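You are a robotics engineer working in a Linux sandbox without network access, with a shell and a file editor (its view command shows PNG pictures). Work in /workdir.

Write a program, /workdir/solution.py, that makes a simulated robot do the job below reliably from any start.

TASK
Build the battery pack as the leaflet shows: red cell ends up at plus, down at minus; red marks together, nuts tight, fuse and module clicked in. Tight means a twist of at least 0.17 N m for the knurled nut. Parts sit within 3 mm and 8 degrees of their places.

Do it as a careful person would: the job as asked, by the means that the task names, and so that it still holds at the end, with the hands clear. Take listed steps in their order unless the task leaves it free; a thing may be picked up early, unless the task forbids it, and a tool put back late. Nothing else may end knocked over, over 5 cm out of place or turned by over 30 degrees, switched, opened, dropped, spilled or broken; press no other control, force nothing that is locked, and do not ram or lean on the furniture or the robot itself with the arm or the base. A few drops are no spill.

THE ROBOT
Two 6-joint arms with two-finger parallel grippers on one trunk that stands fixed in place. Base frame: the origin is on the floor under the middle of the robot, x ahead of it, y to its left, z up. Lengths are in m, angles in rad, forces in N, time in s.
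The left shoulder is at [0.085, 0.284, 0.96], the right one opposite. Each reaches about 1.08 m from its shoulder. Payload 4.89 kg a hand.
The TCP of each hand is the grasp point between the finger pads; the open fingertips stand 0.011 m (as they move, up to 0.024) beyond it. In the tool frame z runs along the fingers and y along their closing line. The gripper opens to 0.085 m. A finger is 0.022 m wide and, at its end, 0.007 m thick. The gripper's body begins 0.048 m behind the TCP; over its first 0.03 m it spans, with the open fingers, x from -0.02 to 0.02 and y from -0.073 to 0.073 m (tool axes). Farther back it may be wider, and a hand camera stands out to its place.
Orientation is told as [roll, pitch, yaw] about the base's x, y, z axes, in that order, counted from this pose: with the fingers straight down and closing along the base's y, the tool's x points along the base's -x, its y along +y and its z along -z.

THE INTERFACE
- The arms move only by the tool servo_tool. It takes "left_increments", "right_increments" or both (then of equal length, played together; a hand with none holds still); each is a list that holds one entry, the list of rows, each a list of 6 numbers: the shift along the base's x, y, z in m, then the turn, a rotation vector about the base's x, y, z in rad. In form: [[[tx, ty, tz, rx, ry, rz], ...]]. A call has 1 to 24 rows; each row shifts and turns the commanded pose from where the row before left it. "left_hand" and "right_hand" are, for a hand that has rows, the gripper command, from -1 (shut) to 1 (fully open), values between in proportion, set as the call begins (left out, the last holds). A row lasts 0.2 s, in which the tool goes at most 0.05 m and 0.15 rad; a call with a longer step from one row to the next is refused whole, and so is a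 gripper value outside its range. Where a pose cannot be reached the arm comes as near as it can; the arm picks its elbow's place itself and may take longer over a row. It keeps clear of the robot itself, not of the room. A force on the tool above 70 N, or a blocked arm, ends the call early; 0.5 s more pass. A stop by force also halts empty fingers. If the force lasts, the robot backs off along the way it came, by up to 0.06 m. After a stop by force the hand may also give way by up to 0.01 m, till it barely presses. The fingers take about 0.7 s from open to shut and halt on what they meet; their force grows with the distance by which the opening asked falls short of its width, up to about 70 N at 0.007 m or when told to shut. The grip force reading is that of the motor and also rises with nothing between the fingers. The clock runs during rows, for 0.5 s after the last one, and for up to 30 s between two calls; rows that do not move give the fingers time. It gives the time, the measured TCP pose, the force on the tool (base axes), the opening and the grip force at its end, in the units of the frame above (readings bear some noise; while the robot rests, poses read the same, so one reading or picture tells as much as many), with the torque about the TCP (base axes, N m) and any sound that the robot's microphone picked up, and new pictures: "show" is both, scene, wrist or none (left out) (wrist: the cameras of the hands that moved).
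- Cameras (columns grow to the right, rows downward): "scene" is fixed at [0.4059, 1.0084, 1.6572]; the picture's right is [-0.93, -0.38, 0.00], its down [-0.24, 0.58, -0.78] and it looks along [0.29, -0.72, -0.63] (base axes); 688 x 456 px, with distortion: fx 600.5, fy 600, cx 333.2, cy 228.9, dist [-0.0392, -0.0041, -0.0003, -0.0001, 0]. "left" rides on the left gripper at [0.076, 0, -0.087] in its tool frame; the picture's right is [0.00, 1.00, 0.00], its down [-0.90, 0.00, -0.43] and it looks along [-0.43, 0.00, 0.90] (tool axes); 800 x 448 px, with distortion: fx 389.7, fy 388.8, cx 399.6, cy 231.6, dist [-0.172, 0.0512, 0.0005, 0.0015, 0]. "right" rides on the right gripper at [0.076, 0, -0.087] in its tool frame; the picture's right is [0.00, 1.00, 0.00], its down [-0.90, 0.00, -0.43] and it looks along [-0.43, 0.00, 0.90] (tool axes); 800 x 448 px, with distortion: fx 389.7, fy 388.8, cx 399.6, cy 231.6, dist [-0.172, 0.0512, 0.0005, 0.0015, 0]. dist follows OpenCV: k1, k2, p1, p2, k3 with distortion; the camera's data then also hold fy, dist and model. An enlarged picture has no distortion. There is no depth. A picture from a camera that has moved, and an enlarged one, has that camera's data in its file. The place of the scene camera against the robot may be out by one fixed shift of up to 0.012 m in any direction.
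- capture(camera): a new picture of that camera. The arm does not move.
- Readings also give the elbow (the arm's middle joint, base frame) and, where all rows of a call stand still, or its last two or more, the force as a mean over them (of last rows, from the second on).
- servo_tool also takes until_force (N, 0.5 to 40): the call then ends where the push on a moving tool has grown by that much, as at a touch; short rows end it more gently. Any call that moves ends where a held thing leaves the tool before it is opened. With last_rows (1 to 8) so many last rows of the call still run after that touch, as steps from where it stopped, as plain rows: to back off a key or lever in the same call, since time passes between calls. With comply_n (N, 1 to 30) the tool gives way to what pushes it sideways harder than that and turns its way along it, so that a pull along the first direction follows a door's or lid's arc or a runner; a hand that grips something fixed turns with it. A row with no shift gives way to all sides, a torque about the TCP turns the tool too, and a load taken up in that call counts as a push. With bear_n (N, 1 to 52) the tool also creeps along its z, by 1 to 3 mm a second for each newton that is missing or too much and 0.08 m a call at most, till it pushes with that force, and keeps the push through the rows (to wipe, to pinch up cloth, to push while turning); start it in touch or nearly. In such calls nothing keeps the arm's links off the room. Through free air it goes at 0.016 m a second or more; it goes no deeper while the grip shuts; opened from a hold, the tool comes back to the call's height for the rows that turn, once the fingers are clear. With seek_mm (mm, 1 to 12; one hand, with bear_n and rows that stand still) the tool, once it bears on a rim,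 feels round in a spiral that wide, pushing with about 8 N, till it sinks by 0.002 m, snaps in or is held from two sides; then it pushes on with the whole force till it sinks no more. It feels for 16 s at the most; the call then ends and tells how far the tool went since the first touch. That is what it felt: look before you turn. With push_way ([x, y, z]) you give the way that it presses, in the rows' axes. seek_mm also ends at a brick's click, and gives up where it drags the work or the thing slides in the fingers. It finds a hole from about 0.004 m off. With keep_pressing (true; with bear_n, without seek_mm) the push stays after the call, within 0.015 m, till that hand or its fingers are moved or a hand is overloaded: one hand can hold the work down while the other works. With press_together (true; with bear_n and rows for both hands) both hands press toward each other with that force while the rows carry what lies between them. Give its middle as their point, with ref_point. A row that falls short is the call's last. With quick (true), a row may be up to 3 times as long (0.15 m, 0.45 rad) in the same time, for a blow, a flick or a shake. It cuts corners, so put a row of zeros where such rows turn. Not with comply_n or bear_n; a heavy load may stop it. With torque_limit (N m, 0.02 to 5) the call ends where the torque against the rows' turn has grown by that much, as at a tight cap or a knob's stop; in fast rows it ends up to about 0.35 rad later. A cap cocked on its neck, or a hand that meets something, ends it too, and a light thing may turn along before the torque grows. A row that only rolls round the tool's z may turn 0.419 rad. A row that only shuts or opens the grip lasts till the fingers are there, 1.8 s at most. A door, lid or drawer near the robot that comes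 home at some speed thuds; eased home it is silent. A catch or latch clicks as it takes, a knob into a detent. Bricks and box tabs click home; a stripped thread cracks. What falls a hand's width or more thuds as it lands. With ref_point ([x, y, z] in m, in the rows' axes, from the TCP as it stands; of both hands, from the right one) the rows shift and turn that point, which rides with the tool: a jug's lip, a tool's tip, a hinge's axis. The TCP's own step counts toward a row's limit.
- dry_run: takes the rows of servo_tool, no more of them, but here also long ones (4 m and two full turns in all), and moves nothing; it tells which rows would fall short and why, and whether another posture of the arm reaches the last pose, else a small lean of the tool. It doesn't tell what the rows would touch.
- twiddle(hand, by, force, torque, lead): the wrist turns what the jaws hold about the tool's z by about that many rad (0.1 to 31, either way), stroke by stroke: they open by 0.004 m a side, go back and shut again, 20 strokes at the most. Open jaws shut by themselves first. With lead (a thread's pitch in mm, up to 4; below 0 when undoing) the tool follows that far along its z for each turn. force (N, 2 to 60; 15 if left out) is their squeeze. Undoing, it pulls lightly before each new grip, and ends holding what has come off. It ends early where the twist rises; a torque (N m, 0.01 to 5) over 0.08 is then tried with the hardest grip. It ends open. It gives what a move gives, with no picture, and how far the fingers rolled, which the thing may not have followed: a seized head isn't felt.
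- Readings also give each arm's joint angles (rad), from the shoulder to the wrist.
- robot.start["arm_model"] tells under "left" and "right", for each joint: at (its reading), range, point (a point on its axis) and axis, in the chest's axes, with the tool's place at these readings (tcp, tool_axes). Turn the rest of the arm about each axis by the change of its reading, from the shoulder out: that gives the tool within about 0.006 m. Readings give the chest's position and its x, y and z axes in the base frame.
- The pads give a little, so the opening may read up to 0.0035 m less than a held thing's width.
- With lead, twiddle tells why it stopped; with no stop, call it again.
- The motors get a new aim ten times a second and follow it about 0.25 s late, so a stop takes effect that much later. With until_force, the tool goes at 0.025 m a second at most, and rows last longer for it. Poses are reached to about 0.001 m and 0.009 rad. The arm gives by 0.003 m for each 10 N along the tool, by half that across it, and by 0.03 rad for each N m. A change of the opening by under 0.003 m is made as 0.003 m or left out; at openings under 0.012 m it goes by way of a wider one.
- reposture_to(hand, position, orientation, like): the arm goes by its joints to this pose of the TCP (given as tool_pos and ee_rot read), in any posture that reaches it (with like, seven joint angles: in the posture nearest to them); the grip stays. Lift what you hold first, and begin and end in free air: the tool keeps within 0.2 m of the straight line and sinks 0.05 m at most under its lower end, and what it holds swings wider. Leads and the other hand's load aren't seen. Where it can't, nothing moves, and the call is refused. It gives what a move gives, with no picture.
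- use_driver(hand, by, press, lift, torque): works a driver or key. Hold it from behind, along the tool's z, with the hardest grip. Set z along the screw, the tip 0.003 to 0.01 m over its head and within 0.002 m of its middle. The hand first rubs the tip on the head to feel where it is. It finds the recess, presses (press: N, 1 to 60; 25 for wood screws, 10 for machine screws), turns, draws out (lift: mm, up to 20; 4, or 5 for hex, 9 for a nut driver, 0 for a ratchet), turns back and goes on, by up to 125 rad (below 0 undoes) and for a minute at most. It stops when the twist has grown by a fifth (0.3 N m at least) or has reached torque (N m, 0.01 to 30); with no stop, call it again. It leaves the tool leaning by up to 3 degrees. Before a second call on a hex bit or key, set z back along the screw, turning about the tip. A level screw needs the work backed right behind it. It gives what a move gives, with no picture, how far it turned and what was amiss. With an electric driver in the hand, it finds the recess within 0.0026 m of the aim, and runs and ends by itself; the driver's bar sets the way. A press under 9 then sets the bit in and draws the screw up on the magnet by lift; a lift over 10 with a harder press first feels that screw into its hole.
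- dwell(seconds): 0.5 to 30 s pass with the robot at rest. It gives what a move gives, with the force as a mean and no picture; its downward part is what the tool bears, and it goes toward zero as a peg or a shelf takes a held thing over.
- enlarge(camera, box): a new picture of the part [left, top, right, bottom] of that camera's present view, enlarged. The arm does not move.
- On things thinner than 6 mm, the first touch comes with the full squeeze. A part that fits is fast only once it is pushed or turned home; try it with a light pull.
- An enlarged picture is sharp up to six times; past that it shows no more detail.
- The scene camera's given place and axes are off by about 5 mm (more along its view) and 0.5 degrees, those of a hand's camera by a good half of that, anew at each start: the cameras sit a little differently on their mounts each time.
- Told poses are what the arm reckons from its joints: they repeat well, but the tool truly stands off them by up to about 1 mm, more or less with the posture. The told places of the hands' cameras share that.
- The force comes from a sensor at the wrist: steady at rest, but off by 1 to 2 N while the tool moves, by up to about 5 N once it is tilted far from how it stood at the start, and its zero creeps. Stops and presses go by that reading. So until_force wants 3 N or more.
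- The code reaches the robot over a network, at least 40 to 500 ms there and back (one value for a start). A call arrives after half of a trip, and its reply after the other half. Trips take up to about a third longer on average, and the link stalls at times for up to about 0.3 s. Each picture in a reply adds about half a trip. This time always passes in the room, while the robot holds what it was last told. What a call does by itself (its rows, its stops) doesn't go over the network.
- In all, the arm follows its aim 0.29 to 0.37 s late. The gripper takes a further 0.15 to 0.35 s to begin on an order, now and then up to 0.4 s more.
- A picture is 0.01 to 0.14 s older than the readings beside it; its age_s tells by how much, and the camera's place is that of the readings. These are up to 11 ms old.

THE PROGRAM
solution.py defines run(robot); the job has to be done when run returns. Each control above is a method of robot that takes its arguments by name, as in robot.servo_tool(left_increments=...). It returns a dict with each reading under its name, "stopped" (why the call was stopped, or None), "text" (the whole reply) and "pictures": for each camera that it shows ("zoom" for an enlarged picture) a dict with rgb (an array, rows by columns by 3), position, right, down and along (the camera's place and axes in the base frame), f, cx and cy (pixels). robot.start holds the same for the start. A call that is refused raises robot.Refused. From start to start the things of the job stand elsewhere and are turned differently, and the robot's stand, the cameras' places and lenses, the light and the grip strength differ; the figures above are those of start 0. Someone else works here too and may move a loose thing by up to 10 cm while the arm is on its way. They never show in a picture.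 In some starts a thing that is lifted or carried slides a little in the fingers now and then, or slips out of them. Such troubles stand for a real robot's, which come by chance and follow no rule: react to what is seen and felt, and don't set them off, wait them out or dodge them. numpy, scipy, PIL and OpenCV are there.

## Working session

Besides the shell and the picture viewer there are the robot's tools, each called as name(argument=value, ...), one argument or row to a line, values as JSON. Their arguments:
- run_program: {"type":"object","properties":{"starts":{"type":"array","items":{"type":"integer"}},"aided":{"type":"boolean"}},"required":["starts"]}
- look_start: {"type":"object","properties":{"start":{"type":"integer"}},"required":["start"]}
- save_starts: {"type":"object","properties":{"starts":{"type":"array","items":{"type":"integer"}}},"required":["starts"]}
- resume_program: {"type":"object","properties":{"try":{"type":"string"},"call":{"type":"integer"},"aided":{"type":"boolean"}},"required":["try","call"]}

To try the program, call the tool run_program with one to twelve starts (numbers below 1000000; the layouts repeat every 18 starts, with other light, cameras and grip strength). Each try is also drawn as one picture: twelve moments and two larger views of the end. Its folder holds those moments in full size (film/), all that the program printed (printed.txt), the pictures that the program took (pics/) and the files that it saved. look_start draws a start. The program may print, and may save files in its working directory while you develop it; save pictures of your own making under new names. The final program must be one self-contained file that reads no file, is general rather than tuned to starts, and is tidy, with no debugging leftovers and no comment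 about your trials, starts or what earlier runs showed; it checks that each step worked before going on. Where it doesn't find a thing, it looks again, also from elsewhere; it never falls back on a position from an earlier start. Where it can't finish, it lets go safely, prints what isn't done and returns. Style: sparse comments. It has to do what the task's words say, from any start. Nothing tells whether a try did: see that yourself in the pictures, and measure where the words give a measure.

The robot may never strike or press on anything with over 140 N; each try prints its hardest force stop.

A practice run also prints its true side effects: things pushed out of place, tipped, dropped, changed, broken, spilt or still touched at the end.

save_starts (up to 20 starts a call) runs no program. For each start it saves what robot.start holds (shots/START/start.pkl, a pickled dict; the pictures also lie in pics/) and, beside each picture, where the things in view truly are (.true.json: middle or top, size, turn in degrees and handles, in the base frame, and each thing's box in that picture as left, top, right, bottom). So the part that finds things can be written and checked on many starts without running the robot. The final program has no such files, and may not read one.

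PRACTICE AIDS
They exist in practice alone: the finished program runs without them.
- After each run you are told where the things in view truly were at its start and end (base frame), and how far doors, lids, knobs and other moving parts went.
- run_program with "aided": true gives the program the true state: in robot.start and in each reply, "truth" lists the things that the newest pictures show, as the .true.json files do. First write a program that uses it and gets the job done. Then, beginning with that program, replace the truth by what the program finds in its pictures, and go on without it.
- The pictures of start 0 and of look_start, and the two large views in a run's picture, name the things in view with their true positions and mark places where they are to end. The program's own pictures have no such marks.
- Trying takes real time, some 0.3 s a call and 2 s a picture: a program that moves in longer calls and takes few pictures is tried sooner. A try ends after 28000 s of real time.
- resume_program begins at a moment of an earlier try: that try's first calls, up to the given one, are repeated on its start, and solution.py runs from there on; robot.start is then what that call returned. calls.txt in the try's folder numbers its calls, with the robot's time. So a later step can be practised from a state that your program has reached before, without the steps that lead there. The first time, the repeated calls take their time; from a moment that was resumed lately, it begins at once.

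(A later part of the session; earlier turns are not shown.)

```bash
cd /workdir && cat src/38_reach.py src/40_arm.py src/45_plan.py
```

```text
# ---------------------------------------------------------------- reach and clearance

UPPER_ARM, FOREARM, WRIST_SIDE, WRIST_DROP, HAND_LENGTH = 0.425, 0.392, 0.134, 0.1, 0.242
JOINT_RANGE = np.array([[-2.967, -1.658, 0.035, -1.152, -2.967, -3.054], [2.967, 1.955, 2.862, 4.765, 2.967, 3.054]])
LINK_RADIUS, ROLL_END = 0.058, 2.8
BALL = np.array([unit(np.array(way, float)) for way in itertools.product((-1, 0, 1), repeat=3) if any(way)])


def pointing(position, yaw=0, lean=0):
    return shift(*position) @ turn(Z, yaw) @ turn(Y, 180 - lean)


def raised(pose, height):
    return shift(z=height) @ pose


def dot(a, b):
    return (a * b).sum(-1)


class Linkage:
    """The kinematics of one arm, elbow up. Takes stacks of poses and of joint angles."""

    def __init__(self, name):
        self.name = name
        self.side = 1 if name == 'left' else -1
        self.bias = np.zeros(3)

    @property
    def base(self):
        return np.array([0.06, 0.42 * self.side, 0.96]) + self.bias

    @staticmethod
    def plane(swing):
        cos, sin = np.cos(swing), np.sin(swing)
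        return np.stack([cos, sin, 0 * cos], -1), np.stack([-sin, cos, 0 * cos], -1)

    def solve(self, poses):
        """The joint angles, and a cost that grows toward the arm's limits and is infinite beyond them."""
        way = poses[..., :3, 2]
        wrist = poses[..., :3, 3] - HAND_LENGTH * way - self.base
        swing = np.arctan2(wrist[..., 1], wrist[..., 0])
        swing = swing + self.side * np.arcsin(WRIST_SIDE / np.maximum(np.hypot(wrist[..., 0], wrist[..., 1]), WRIST_SIDE))
        ahead, aside = self.plane(swing)
        bend = np.arcsin(np.clip(self.side * dot(way, aside), -1, 1))
        pitch = np.arctan2(-dot(way, ahead), -way[..., 2])
        link = np.cos(pitch)[..., None] * ahead - np.sin(pitch)[..., None] * Z
        end = wrist - WRIST_DROP * link
        span = np.linalg.norm(np.stack([dot(end, ahead), end[..., 2]]), axis=0)
        elbow = np.arccos(np.clip((span ** 2 - UPPER_ARM ** 2 - FOREARM ** 2) / (2 * UPPER_ARM * FOREARM), -1, 1))
        shoulder = np.arctan2(dot(end, ahead), end[..., 2]) - np.arctan2(FOREARM * np.sin(elbow), UPPER_ARM + FOREARM * np.cos(elbow))
        roll = np.arctan2(self.side * dot(np.cross(link, poses[..., :3, 0]), way), -dot(link, poses[..., :3, 0]))
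        joints = np.stack([-self.side * swing, shoulder, elbow, shoulder + elbow - pitch, bend + np.pi / 2, roll], -1)
        slack = UPPER_ARM + FOREARM - span
        room = np.minimum(joints - JOINT_RANGE[0], JOINT_RANGE[1] - joints)[..., [0, 1, 3, 4, 5]].min(-1)
        good = (slack > 0.003) & (room > 0.06) & (np.abs(bend) < 1.3)
        return joints, np.where(good, 0.008 / np.maximum(slack, 1e-3) + 0.04 / np.maximum(room, 1e-3) + 0.02 * roll ** 2, np.inf)

    def chain(self, joints):
        """The tool's pose, and the middles of balls that cover the forearm and the wrist."""
        swing, shoulder, elbow, wrist, bend, roll = np.moveaxis(joints[..., None], -2, 0)
        ahead, aside = self.plane(-self.side * swing[..., 0])
        pitch = shoulder + elbow - wrist
        start = self.base + UPPER_ARM * (np.sin(shoulder) * ahead + np.cos(shoulder) * Z)
        end = start + FOREARM * (np.sin(shoulder + elbow) * ahead + np.cos(shoulder + elbow) * Z)
        link = np.cos(pitch) * ahead - np.sin(pitch) * Z
        way = -np.sin(bend) * (np.sin(pitch) * ahead + np.cos(pitch) * Z) - self.side * np.cos(bend) * aside
        corner = end - self.side * WRIST_SIDE * aside
        hub = corner + WRIST_DROP * link
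        x = -np.cos(roll) * link + self.side * np.sin(roll) * np.cross(way, link)
        poses = np.tile(np.eye(4), (*joints.shape[:-1], 1, 1))
        poses[..., :3, :] = np.stack([x, np.cross(way, x), way, hub + HAND_LENGTH * way], -1)
        balls = [end + share * (start - end) for share in (0, 0.25, 0.5)] + [(end + corner) / 2, corner, hub, hub + 0.05 * way]
        return poses, np.stack(balls, -2)

    def within_reach(self, pose):
        for _ in range(60):
            if self.solve(pose)[1] < 1:
                break
            pose = shift(*0.006 * unit((self.base - pose[:3, 3]) * [1, 1, 0])) @ pose
        return pose


def skin(balls):
    return (balls[..., None, :] + LINK_RADIUS * BALL).reshape(-1, 3)


ROOM = [box((BENCH[0][0], 400), (-800, 800), (-60, TABLE)), box(*BOARD, (TABLE, MAT)), box((BENCH[0][1], 400), (-800, 800), (TABLE, 300)),
        box((BENCH[0][0], 400), (BENCH[1][1] + 80, 800), (TABLE, 300)), box((BENCH[0][0], 400), (-800, BENCH[1][0] - 80), (TABLE, 300))]
UNSEEN = [box(*BENCH, (TABLE, 60))]
TIGHT, ROOMY, WIDE = 1, 3, 14


class Terrain:
    """The heights of everything on the bench, on a millimetre grid, widened by a margin."""

    def __init__(self, pack, things):
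        self.corner = pack[:2, 3] - (0.35, 0.75)
        heights = np.full((700, 1500), pack[2, 3] - 0.1, np.float32)
        solids = [apply(pose, piece.points) for pieces, pose in [(ROOM, pack), *things] for piece in pieces if piece.planes is not None]
        for points in sorted(solids, key=lambda points: points[:, 2].max()):
            spots = np.rint((points[:, :2] - self.corner)[:, ::-1] / MM * 16).astype(np.int32)
            cv2.fillConvexPoly(heights, cv2.convexHull(spots), float(points[:, 2].max()), shift=4)
        self.maps = {margin: cv2.dilate(heights, cv2.getStructuringElement(cv2.MORPH_ELLIPSE, (2 * margin + 1,) * 2))
                     for margin in (TIGHT, ROOMY, WIDE)}

    def height(self, points, margin):
        spots = np.clip(((points[..., :2] - self.corner) / MM + 0.5).astype(int), 0, (699, 1499))
        return self.maps[margin][spots[..., 0], spots[..., 1]]

    def rise(self, points, margin):
        """How far the points must go up to be clear; below zero, how far they may come down."""
        return float((self.height(points, margin) - points[:, 2]).max())


# ---------------------------------------------------------------- the arms

class Trouble(Exception):
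    pass


class Link:
    """The robot and its newest readings."""

    def __init__(self, robot):
        self.robot, self.reading = robot, dict(robot.start)

    def call(self, control, **arguments):
        try:
            reply = getattr(self.robot, control)(**arguments)
        except self.robot.Refused as refusal:
            raise Trouble(f'{control} was refused: {refusal}')
        self.reading.update(reply)
        return reply


class Arm(Linkage):
    def __init__(self, link, name):
        super().__init__(name)
        self.link = link
        self.correction = np.eye(4)
        self.lens = View(link.reading['pictures'][name])
        self.mount = inverse(self.pose) @ self.lens.told
        self.aim = self.pose
        self.held = self.hold = self.grasp = None

    def read(self, key):
        return np.array(self.link.reading[f'{self.name}_{key}'])

    @property
    def pose(self):
        pose = shift(*self.read('tool_pos') + self.bias)
        pose[:3, :3] = Rotation.from_euler('xyz', self.read('ee_rot')).as_matrix()
        return pose @ turn(Y, 180)

    @property
    def joints(self):
        return np.delete(self.read('joint angles'), 2)

    @property
    def opening(self):
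        return float(self.read('gripper_width')) / MM

    def play(self, poses, opening=None, **options):
        """Steers the commanded pose through these poses. Gives the reason if that was stopped."""
        if opening is not None:
            options[f'{self.name}_hand'] = float(np.clip(opening / 42.5 - 1, -1, 1))
        for first in range(0, len(poses), 24):
            stretch = [self.aim, *poses[first:first + 24]]
            rows = [between(a, b).round(6).tolist() for a, b in zip(stretch, stretch[1:])]
            stopped = self.link.call('servo_tool', **{f'{self.name}_increments': [rows]}, **options)['stopped']
            # Readings scatter round the commanded pose, so they only nudge its estimate.
            miss = between(stretch[-1], self.pose)
            self.aim = self.pose if stopped or np.linalg.norm(miss[:3]) > 1.5 * MM else nudge(stretch[-1], 0.3 * miss)
            if stopped:
                return stopped

    def follow(self, poses, opening=None):
        stopped = self.play([*poses, poses[-1]], opening)
        if stopped:
            raise Trouble(f'the {self.name} arm was stopped: {stopped}')
        if distance(self.pose, poses[-1]) > 0.01:
            raise Trouble(f'the {self.name} arm fell short')

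    def stretch(self, target, step):
        way = between(self.aim, target)
        count = int(max(np.linalg.norm(way[:3]) / step, np.linalg.norm(way[3:]) / (3 * step))) + 1
        return [nudge(self.aim, way * k / count) for k in range(1, count + 1)]

    def line(self, target, step=0.03):
        self.follow(self.stretch(target, step))

    def settle(self, target):
        """The arm ignores very small steps, so it takes up the last bit with a hop."""
        for _ in range(2):
            miss = between(self.pose, target)
            if np.linalg.norm(miss[:2]) < 0.3 * MM and np.linalg.norm(miss[3:]) < 0.006:
                break
            self.aim = self.pose
            self.follow([raised(target, 3 * MM), target])

    def feel(self, target, force=4.0, opening=None, step=0.005):
        """Goes straight toward the target. True if it touched something on the way."""
        return bool(self.play(self.stretch(target, step), opening, until_force=force))

    def set_opening(self, width):
        self.play([self.aim], width)

    def bear(self, force, rows, **options):
        reply = self.link.call('servo_tool', **{f'{self.name}_increments': [[[0.0] * 6] * rows]}, bear_n=force, push_way=[0, 0, -1], **options)
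        note('  bear', force, between(self.aim, self.pose) / MM, self.read('force'), reply.get('heard'), str(reply['stopped'])[30:90])
        self.aim = self.pose
        return reply.get('heard')

    def push(self, force, rows=2, **options):
        """Bears down with this force and eases off again. Gives the pose under load and what was heard."""
        heard, loaded = self.bear(force, rows, **options), self.pose
        for _ in range(3):
            if self.read('force')[2] < 8:
                break
            self.bear(4, rows, comply_n=2)
        return loaded, heard

    def roll_left(self, pose, way):
        """How many degrees the wrist can still roll from this pose, about the tool's z (way 1) or against it (way -1)."""
        return np.degrees(ROLL_END + way * self.side * self.solve(pose)[0][5])

    def roll(self, way, opening=None, step=23, pivot=np.eye(4), **options):
        """Sets the fingers, then rolls the wrist as far as it goes."""
        degrees = way * self.roll_left(self.aim, way)
        angles = np.linspace(0, degrees, int(abs(degrees) / step) + 2)
        return self.play([self.aim @ pivot @ turn(Z, a) @ inverse(pivot) for a in angles], opening, **options)

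    def sweep(self, start, end):
        """Joint angles from start to end, close enough for one row each."""
        count = 1
        while True:
            joints = np.linspace(start, end, count + 1)
            poses = self.chain(joints)[0]
            steps = np.array([between(a, b) for a, b in zip(poses, poses[1:])])
            excess = max(np.linalg.norm(steps[:, :3], axis=1).max() / 0.046, np.linalg.norm(steps[:, 3:], axis=1).max() / 0.138)
            if excess <= 1:
                return joints[1:]
            count = max(count + 1, int(count * excess))

    def cloud(self):
        opening = max(round(self.opening), 0)
        if self.held is None:
            return hand_cloud(OPEN, min(opening, OPEN))[::3]
        return np.vstack([hand_cloud(opening, opening)[::3], apply(self.grasp, self.held.part.cloud)])

    def route(self, target, terrain, other, berth=0.015):
        """Poses that lead to the target over everything on the bench and clear of the other arm, if there are any."""
        goal, strain = self.solve(target)
        if not np.isfinite(strain):
            raise Trouble(f'a pose is out of the {self.name} arm\'s reach')
        own = self.cloud()
        theirs = cKDTree(np.vstack([apply(other.pose, other.cloud()), skin(other.chain(other.joints)[1])]))

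        def room(joints):
            pose, balls = self.chain(joints)
            points = np.vstack([apply(pose, own), skin(balls)])
            return min(-terrain.rise(points, WIDE), theirs.query(points[::4], distance_upper_bound=berth + 0.02)[0].min() - berth)

        needed = min(0.008, room(self.joints) - 0.002, max(room(goal) - 0.002, 0))
        for height, back in ((0, 0), (0.03, 0), (0.06, 0), (0.1, 0), (0.15, 0), (0.06, 0.12), (0.15, 0.2)):
            aside = shift(-back, self.side * back, height)
            stops = [self.solve(self.within_reach(aside @ pose))[0] for pose in (self.pose, target) if height]
            stops = [self.joints, *stops, goal]
            path = np.vstack([self.sweep(a, b) for a, b in zip(stops, stops[1:])])
            halves = (path + np.vstack([stops[0], path[:-1]])) / 2
            if all(room(joints) >= needed for joints in np.vstack([path, halves])):
                return self.chain(path)[0]

    def travel(self, poses):
        if poses is None:
            raise Trouble(f'there is no free way for the {self.name} arm')
        self.follow(poses, OPEN if self.held is None else None)

    def view(self, picture):
        picture = dict(picture, position=np.array(picture['position']) + self.bias)
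        return View(picture, self.correction, [(finger_pieces(self.opening * MM), self.pose)])

    def look(self):
        return self.view(self.link.call('capture', camera=self.name)['pictures'][self.name])

    def look_at(self, points):
        """An enlarged picture that takes in these points."""
        pixels = np.clip(self.lens.project(points, self.pose @ self.mount @ self.correction), 0, self.lens.size)
        low, high = pixels.min(0), pixels.max(0)
        half = self.lens.size / 2 * np.clip(((high - low + 30) / self.lens.size).max(), 1 / 6, 1)
        middle = np.clip((low + high) / 2, half, self.lens.size - half)
        area = np.r_[middle - half, middle + half].astype(int).tolist()
        return self.view(self.link.call('enlarge', camera=self.name, box=area)['pictures']['zoom'])


# ---------------------------------------------------------------- planning

Grab = namedtuple('Grab', 'cost arm hold twin opening short')
Meeting = namedtuple('Meeting', 'pose twin')
Leg = namedtuple('Leg', 'cost grabs goal')
Shove = namedtuple('Shove', 'cost arm start end')
HOVER, HEADROOM = 0.055, 0.014
HANDOVER_COST, RELAY_COST, BLIND_COST = 4.0, 8.0, 14.0
PASSING_GAP = 8


def squared_up(part, pose):
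    """For a round part, the like pose whose y axis is level."""
    if not part.round:
        return pose
    axis = pose[:3, 2]
    if abs(axis[2]) > 0.999:
        return frame(pose[:3, 3], X, Z * np.sign(axis[2]))
    return frame(pose[:3, 3], np.cross(np.cross(Z, axis), axis), axis)


class Planner:
    """Chooses hands and holds that take one kind of part from one pose to another."""

    def __init__(self, part, arms, pack, terrain):
        self.part, self.arms, self.pack, self.terrain = part, arms, pack, terrain
        self.meetings = {}

    def clearance(self, tool, hold, gaps, short):
        """(cost, opening, height lost) of the best way to fit the fingers in here."""
        ways = []
        for rank, gap in enumerate(gaps):
            opening = min(round(hold.width + 2 * gap), OPEN)
            points = apply(tool, hand_cloud(opening, round(hold.width)))
            for margin, cost in ((ROOMY, 0), (TIGHT, 1.2)):
                lost = self.terrain.rise(points, margin) + 0.6 * MM
                if lost <= short:
                    ways.append((cost + 0.6 * rank + max(lost, 0) * 60, opening, max(lost, 0)))
            if ways and min(ways)[0] < 0.6:
                break
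        return min(ways, default=None)

    def grabs(self, pose, holds=None, gaps=(7, 3.5), short=0.0):
        """The best way to apply each hold with each hand to the part at this pose."""
        found = {}
        twins = np.array(self.part.twins)
        lift = max(HOVER, self.terrain.rise(apply(pose, self.part.cloud), WIDE) + HEADROOM)
        for hold in holds or HOLDS[self.part]:
            tools = pose @ twins @ hold.pose
            downward = (tools[:, 2, 2] < -0.42) & (np.abs(tools[:, 2, 1]) < 0.3)
            if not downward.any():
                continue
            fits = functools.cache(lambda k: self.clearance(tools[k], hold, gaps, short))
            for arm in self.arms:
                joints, strain = arm.solve(tools)
                costs = np.where(downward, np.maximum(strain, arm.solve(raised(tools, lift))[1]), np.inf)
                costs += (1 + tools[:, 2, 2]) + 4 * np.abs(tools[:, 2, 1]) + hold.cost / 2
                best = np.inf
                for k in np.argsort(costs):
                    if costs[k] >= best:
                        break
                    if fits(k) and costs[k] + fits(k)[0] < best and self.terrain.rise(skin(arm.chain(joints[k])[1]), WIDE) < -0.01:
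                        clear = self.terrain.rise(apply(tools[k], hand_cloud(OPEN, round(hold.width))), WIDE) + HEADROOM
                        if clear < lift or np.isfinite(arm.solve(raised(tools[k], clear))[1]):
                            best = costs[k] + fits(k)[0]
                            found[arm, hold] = Grab(best, arm, hold, twins[k], *fits(k)[1:])
        return found

    def meeting(self, giver, taker):
        """Where the part is best passed between two grabs, the hands coming from above and from their own sides."""
        key = giver.arm, giver.hold, taker.hold
        if key not in self.meetings:
            self.meetings[key] = None
            best = 0
            for twin in self.part.twins[::6 if self.part.round else 1]:
                tools = giver.hold.pose, twin @ taker.hold.pose
                room = hands_apart(tools, [round(grab.hold.width + 2 * PASSING_GAP) for grab in (giver, taker)])
                ways = tools[0][:3, 2], tools[1][:3, 2]
                if room <= best or not 80 < angle(*ways) < 140:
                    continue
                lie = frame(np.zeros(3), Y, -Z) @ inverse(frame(np.zeros(3), giver.arm.side * (ways[1] - ways[0]), ways[0] + ways[1]))
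                for height, (x, y) in itertools.product((0.115, 0.15), ((-0.04, 0.1), (-0.09, 0.04), (-0.14, -0.05))):
                    pose = shift(*self.pack[:3, 3] + (x, y, height)) @ lie
                    if all(self.roomy(grab.arm, pose @ tool) for grab, tool in zip((giver, taker), tools)):
                        best, self.meetings[key] = room, Meeting(pose, twin)
                        break
        return self.meetings[key]

    def roomy(self, arm, tool):
        joints, strain = arm.solve(np.array([tool, tool @ shift(z=-0.08)]))
        points = np.vstack([apply(tool, hand_cloud(40, 40)), skin(arm.chain(joints[0])[1])])
        return strain.max() < 0.8 and self.terrain.rise(points, WIDE) < -HEADROOM

    def link(self, start, end, goal):
        """The cheapest leg from the grabs at the start to those at the goal, by way of the other hand if need be."""
        legs = [Leg(start[key].cost + end[key].cost, (start[key], end[key]), goal) for key in start if key in end]
        passing = [Grab(0, arm, hold, np.eye(4), 0, 0) for arm in self.arms for hold in HOLDS[self.part] if hold.passing]
        for first, last in itertools.product(start.values(), end.values()) if passing else ():
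            cost = first.cost + last.cost + HANDOVER_COST
            if first.arm is last.arm:
                legs += [Leg(cost + HANDOVER_COST / 2, (first, middle, last), goal) for middle in passing if middle.arm is not first.arm]
            elif first.hold.passing or last.hold.passing:
                legs.append(Leg(cost, (first, last), goal))
        for leg in sorted(legs, key=lambda leg: leg.cost):
            if all(a.arm is b.arm or self.meeting(a, b) for a, b in zip(leg.grabs, leg.grabs[1:])):
                return leg

    def free_poses(self, near):
        """Ways to set the part down on open stretches of the mat."""
        spots = apply(self.pack, np.array(grid_of(range(-150, 180, 10), range(-350, 351, 10), [MAT])) * MM)
        flat = np.abs(self.terrain.maps[TIGHT] - spots[0, 2]) < 2 * MM
        room = cv2.distanceTransform(flat.astype(np.uint8), cv2.DIST_L2, 5)[tuple(((spots[:, :2] - self.terrain.corner) / MM).astype(int).T)] * MM
        room -= self.part.radius
        worth = np.where(room > 0.004, np.minimum(room, 0.03), -np.inf) - 0.03 * np.linalg.norm(spots - near, axis=1) - 0.1 * np.maximum(spots[:, 0] - 0.75, 0)
        for _ in range(5):
            spot = spots[worth.argmax()]
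            if not np.isfinite(worth.max()):
                return
            worth[np.linalg.norm(spots - spot, axis=1) < 0.07] = -np.inf
            for lie in self.part.settings:
                for yaw in [0] if self.part.round and abs(lie[2, 2]) > 0.9 else range(0, 360, 30):
                    yield shift(*spot) @ turn(Z, yaw) @ lie

    def relay(self, start, end, near):
        """The first leg of the cheapest way that sets the part down once or twice."""
        holds = dict.fromkeys(HOLDS[self.part] + [grab.hold for grab in sorted(start.values(), key=lambda grab: grab.cost)[:6]])
        stops = [(pose, grabs) for pose in self.free_poses(near) if (grabs := self.grabs(pose, holds, (7,)))]
        into = [(leg, grabs) for pose, grabs in stops if (leg := self.link(start, grabs, pose))]
        onward = [(leg.cost, grabs) for _, grabs in stops if (leg := self.link(grabs, end, None))]
        ways = [(first.cost + cost, first) for first, grabs in into for cost, others in onward if grabs is others]
        if not ways:
            ways = [(first.cost + grabs[key].cost + others[key].cost + cost + RELAY_COST, first)
                    for first, grabs in into for cost, others in onward for key in grabs if key in others]
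        cost, first = min(ways, key=lambda way: way[0], default=(0, None))
        return first and first._replace(cost=cost + RELAY_COST)

    def pushers(self, cloud, bearing, length):
        """The ways to push these points that far along the ground with the shut fingertips."""
        way, middle = turn(Z, bearing)[:3, 0], cloud.mean(0)
        ground = self.terrain.height(middle, TIGHT)
        for yaw, lean in itertools.product(range(0, 360, 90), (0, 20, -20, 40)):
            tool = pointing(middle, bearing + yaw, lean) @ shift(z=-fingertip(0))
            points = apply(tool, hand_cloud(0, 0))
            step = Z * (ground + 2.5 * MM - points[:, 2].min())
            low = points[points[:, 2] + step[2] < cloud[:, 2].max() + 2 * MM]
            step += way * ((cloud @ way).min() - (low @ way).max() - 3 * MM)
            if all(self.terrain.rise(points + step + way * along, TIGHT) < -MM for along in np.linspace(0, length, 5)):
                start, end = shift(*step) @ tool, shift(*step + way * length) @ tool
                for arm in self.arms:
                    strain = arm.solve(np.array([start, end, raised(start, HOVER), raised(end, HOVER)]))[1].max()
                    if np.isfinite(strain):
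                        yield Shove(strain + abs(lean) / 20 + (yaw % 180 > 0) / 2, arm, start, end)

    def shove(self, pose):
        """The best way to push a part that no hold fits out of its tight spot."""
        cloud = apply(pose, self.part.cloud)
        core = cloud - (cloud - cloud.mean(0)) * (0.2, 0.2, 0)
        shoves = []
        for bearing, length in itertools.product(range(0, 360, 15), (0.02, 0.04, 0.07)):
            way = turn(Z, bearing)[:3, 0] * length
            if all(abs(self.terrain.rise(core + way * share, TIGHT)) < 4 * MM for share in np.linspace(0.1, 1, 10)):
                for shove in sorted(self.pushers(cloud, bearing, length), key=lambda shove: shove.cost)[:1]:
                    ends = [self.grabs(nudge(pose, np.r_[way, 0, 0, yaw]), None, (7,), 1.2 * MM) for yaw in (-0.5, 0, 0.5)]
                    shoves.append(shove._replace(cost=shove.cost - 20 * length - 2 * sum(len(grabs) ** 0.5 for grabs in ends)))
        return min(shoves, key=lambda shove: shove.cost, default=None)


def hands_apart(tools, openings):
    """The room between the bodies of two hands; none if their fingers meet."""
    clouds = [hand_cloud(opening, opening - 2 * PASSING_GAP)[::2] for opening in openings]
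    room = np.inf
    for mine, theirs in ((0, 1), (1, 0)):
        gaps = cKDTree(apply(tools[theirs], clouds[theirs])).query(apply(tools[mine], clouds[mine]), distance_upper_bound=0.06)[0]
        room = min(room, gaps[clouds[mine][:, 2] < -0.048].min(), 0.06) * (gaps.min() > 0.003)
    return room
```

```bash
cd /workdir && cat src/50_bench.py
```

```text
# ---------------------------------------------------------------- the bench: what lies where

PACK_GUESS = shift(0.82, 0, 0.778)
KIT = {PLATE: 1, SPACER: 1, GUARD: 2, CELL: 8, FUSE: 1, MODULE: 1, SLEEVE: 2, NUT: 2}
AREA = np.array(BENCH[0]) * MM, np.array(BENCH[1]) * MM, 2 * MM
SURVEY_SHIFTS = (0, 0), (0.03, 0.06), (-0.03, -0.05)


class Thing:
    def __init__(self, part, pose):
        self.part, self.pose = part, squared_up(part, pose)


def levelled(pose):
    return frame(pose[:3, 3], pose[:3, 0], Z)


class Bench:
    def __init__(self, robot):
        self.link = Link(robot)
        self.arms = [Arm(self.link, name) for name in HANDS]
        self.pack, self.plus_columns = PACK_GUESS, ()
        self.loose, self.built, self.surveyed, self.sweeps = [], [], False, 0

    def fixed(self):
        return [(HOLDER.pieces, self.pack), (FITTINGS.pieces, self.pack)] + [(part.pieces, self.pack @ pose) for part, pose in self.built]

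    def things(self, without=None):
        held = [without] + [arm.held for arm in self.arms]
        return self.fixed() + [(thing.part.pieces, thing.pose) for thing in self.loose if thing not in held]

    def terrain(self, without=None):
        return Terrain(self.pack, self.things(without) + [(UNSEEN, self.pack)] * (not self.surveyed))

    def other(self, arm):
        return self.arms[arm is self.arms[0]]

    def park(self, arm):
        spot = pointing((0.48, 0.46 * arm.side, 1.03))
        if distance(arm.pose, spot) > 0.02:
            arm.travel(arm.route(spot, self.terrain(), self.other(arm)))

    def go(self, arm, target):
        other, terrain = self.other(arm), self.terrain()
        crowded = arm.side * (target[1, 3] - other.pose[1, 3]) < 0.22 or distance(arm.pose, other.pose) < 0.2
        poses = None if crowded else arm.route(target, terrain, other, 0.06)
        if poses is None:
            self.park(other)
            poses = arm.route(target, terrain, other)
        arm.travel(poses)

    def look_from(self, arm, position, yaw=0, lean=0):
        self.park(self.other(arm))
        self.go(arm, arm.within_reach(pointing(position, yaw, lean)))
        return arm.look()

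    def find_holder(self):
        views = []
        for x, y in ((0.66, 0.05), (0.66, -0.2), (0.66, 0.3), (0.54, 0.05), (0.76, -0.1), (0.76, 0.2)):
            views.append(self.look_from(self.arms[y < 0], (x, y, 1.05)))
            found = recognise(HOLDER, Survey.over(views, self.pack, (-0.3, 0.3), (-0.5, 0.5), 2 * MM), 1)
            if found:
                self.pack = levelled(found[0][1])
                return
        raise Trouble('the holder was not found')

    def calibrate(self, arm):
        """Learns from pictures of the holder how the hand's camera sits and where this arm reckons the holder."""
        side, middle = arm.side, self.pack[:3, 3]
        stands = [((-0.05, 0.08 * side, 0.145), 0, 0), ((0, 0, 0.125), 0, 0), ((0, 0.05 * side, 0.145), -90 * side, 0),
                  ((0, 0.02 * side, 0.125), -150 * side, 0), ((-0.08, 0.08 * side, 0.125), -45 * side, 30),
                  ((-0.06, 0.04 * side, 0.125), 150 * side, -35)]
        views = []
        for offset, yaw, lean in stands + [(np.add(offset, (-0.02, 0.01, 0.03)), yaw / 2, lean) for offset, yaw, lean in stands]:
            views.append(self.look_from(arm, middle + offset, yaw, lean))
            if len(views) % len(stands) == 0:
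                tries = [calibrate(views, raised(self.pack, height * MM), arm.opening * MM) for height in (-8, -4, 0, 4, 8)]
                correction, pose, quality = max(tries, key=lambda entry: entry[2])
                note('calibrated', arm.name, between(np.eye(4), correction) / MM, between(self.pack, pose) / MM, quality)
                if quality > 0.5:
                    break
        else:
            raise Trouble(f'the {arm.name} camera does not make out the holder')
        arm.correction = correction
        if arm is self.arms[0]:
            self.pack = levelled(pose)
            for view in views:
                view.pose = view.told @ correction
            self.plus_columns = plus_marks(self.pack, views)
        offset = self.pack[:3, 3] - pose[:3, 3]
        arm.bias, arm.aim = arm.bias + offset, shift(*offset) @ arm.aim

    def close_ups(self, point, radius, count, without=None):
        """Enlarged pictures of a spot, from different sides."""
        terrain, others = self.terrain(), nearby(self.things(without), point)
        near = point + radius * np.array(grid_of((-0.5, 0.5), (-0.5, 0.5), (-0.2, 0.3)))
        stands = []
        for arm, yaw, lean in itertools.product(self.arms, range(-180, 180, 30), (0, -25, 15)):
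            tool = pointing(point, yaw, lean)
            camera = tool @ arm.mount
            tool = shift(*point - camera[:3, 3] - 0.21 * camera[:3, 2]) @ tool
            tool = raised(tool, max(terrain.rise(apply(tool, hand_cloud(OPEN, OPEN)), WIDE) + HEADROOM, 0))
            eye = (tool @ arm.mount)[:3, 3]
            unseen = np.any([hidden(pieces, apply(inverse(pose), eye), apply(inverse(pose), near)) for pieces, pose in others], 0).mean()
            away = distance(arm.pose, tool) + np.linalg.norm(between(arm.pose, tool)[3:]) / 6
            stands.append([arm.solve(tool)[1] + 6 * unseen + away + abs(lean) / 50, arm, tool, unit(eye - point)])
        views = []
        for _ in range(count):
            cost, arm, tool, way = min(stands, key=lambda stand: stand[0])
            if not np.isfinite(cost):
                break
            self.go(arm, tool)
            views.append(arm.look_at(point + radius * BALL))
            for stand in stands:
                stand[0] += max(40 - angle(way, stand[3]), 0) / 8 + 2 * (stand[1] is not arm)
        return views

    def lying(self, part):
        return [thing for thing in self.loose if thing.part is part]

    def missing(self, part):
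        return KIT[part] - sum(built is part for built, _ in self.built) - len(self.lying(part))

    def find_coloured(self, views):
        survey = Survey.over(views, self.pack, *AREA)
        for part in KIT:
            if part.probes and self.missing(part):
                self.loose += [Thing(part, pose) for _, pose in recognise(part, survey, self.missing(part), self.things())]

    def find_plain(self, views):
        """Finds the sleeves and nuts; a closer look settles those that are doubtful or do not lie flat."""
        def open_spot(ground):
            return (any(self.missing(part) for part in PLAIN)
                    and all(np.linalg.norm((thing.pose[:3, 3] - ground)[:2]) > 0.014 for thing in self.loose))

        doubtful = []
        for _, ground in Survey.over(views, self.pack, *AREA, self.things()).oddities(10):
            if open_spot(ground):
                others = nearby(self.things(), ground)
                quality, part, pose = identify(ground, best_views(views, ground + 0.01 * Z, 3, others), others)
                note('spot', part.name, round(quality, 2), show(pose))
                if quality > 0.56 and abs(pose[2, 2]) > 0.99 and self.missing(part):
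                    self.loose.append(Thing(part, pose))
                elif quality > 0.3:
                    doubtful.append((quality, ground))
        for _, ground in sorted(doubtful, key=lambda entry: -entry[0])[:5]:
            if open_spot(ground):
                quality, part, pose = identify(ground, self.close_ups(ground + 0.008 * Z, 0.03, 2), nearby(self.things(), ground))
                note('close', part.name, round(quality, 2), show(pose))
                if quality > 0.55 and self.missing(part):
                    self.loose.append(Thing(part, pose))

    def find_on_pack(self, part):
        """Looks for a part that may have fallen onto the pack."""
        views, known = self.close_ups(self.pack[:3, 3] + 0.04 * Z, 0.1, 3), self.things()
        survey = Survey.over(views, self.pack, (-0.054, 0.055), (-0.09, 0.091), 2 * MM)
        survey.ground[..., 2] = ndimage.median_filter(Terrain(self.pack, self.fixed()).height(survey.ground, TIGHT), 9)
        if part.probes:
            found = recognise(part, survey, 1, known)
        else:
            spots = survey.ground[4::9, 4::9].reshape(-1, 3)
            found = [identify(spot, best_views(views, spot + 0.01 * Z, 2, known), known, [part])[::2] for spot in spots]
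        worth, pose = max([entry for entry in found if not is_known(part, entry[1], known)], key=lambda entry: entry[0], default=(0, None))
        note('on pack', part.name, worth, pose is not None and show(pose))
        if worth > 0.55:
            self.loose.append(Thing(part, pose))

    def survey(self, known=(), lost=None):
        """Looks over the whole bench and finds the loose parts anew; from other stands too while any is missing."""
        self.surveyed, views = False, []
        for _ in range(2):
            dx, dy = SURVEY_SHIFTS[self.sweeps % len(SURVEY_SHIFTS)]
            self.sweeps += 1
            for k, y in enumerate((0.4, 0.22, 0.04, -0.14, -0.32)):
                for x in (-0.02, -0.13)[::(-1) ** k]:
                    views.append(self.look_from(self.arms[y < 0], self.pack[:3, 3] + (x + dx, y + dy, 0.22)))
            self.loose = list(known)
            self.find_coloured(views)
            self.find_plain(views)
            if lost and self.missing(lost):
                self.find_on_pack(lost)
            note('survey', [(thing.part.name, show(thing.pose)) for thing in self.loose])
            if not any(self.missing(part) for part in KIT):
                break
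        self.surveyed = True

    def confirm(self, thing, view):
        """Measures a thing again. False if it is no longer there."""
        worth, pose = search(thing.part, thing.pose, [view], [0], nearby(self.things(thing), thing.pose[:3, 3]))
        note('confirm', thing.part.name, round(worth, 2), between(thing.pose, pose) / MM)
        there = worth > 0.45 and angle(pose[:3, 2], thing.pose[:3, 2]) < 30
        if there:
            thing.pose = pose
        return there
```

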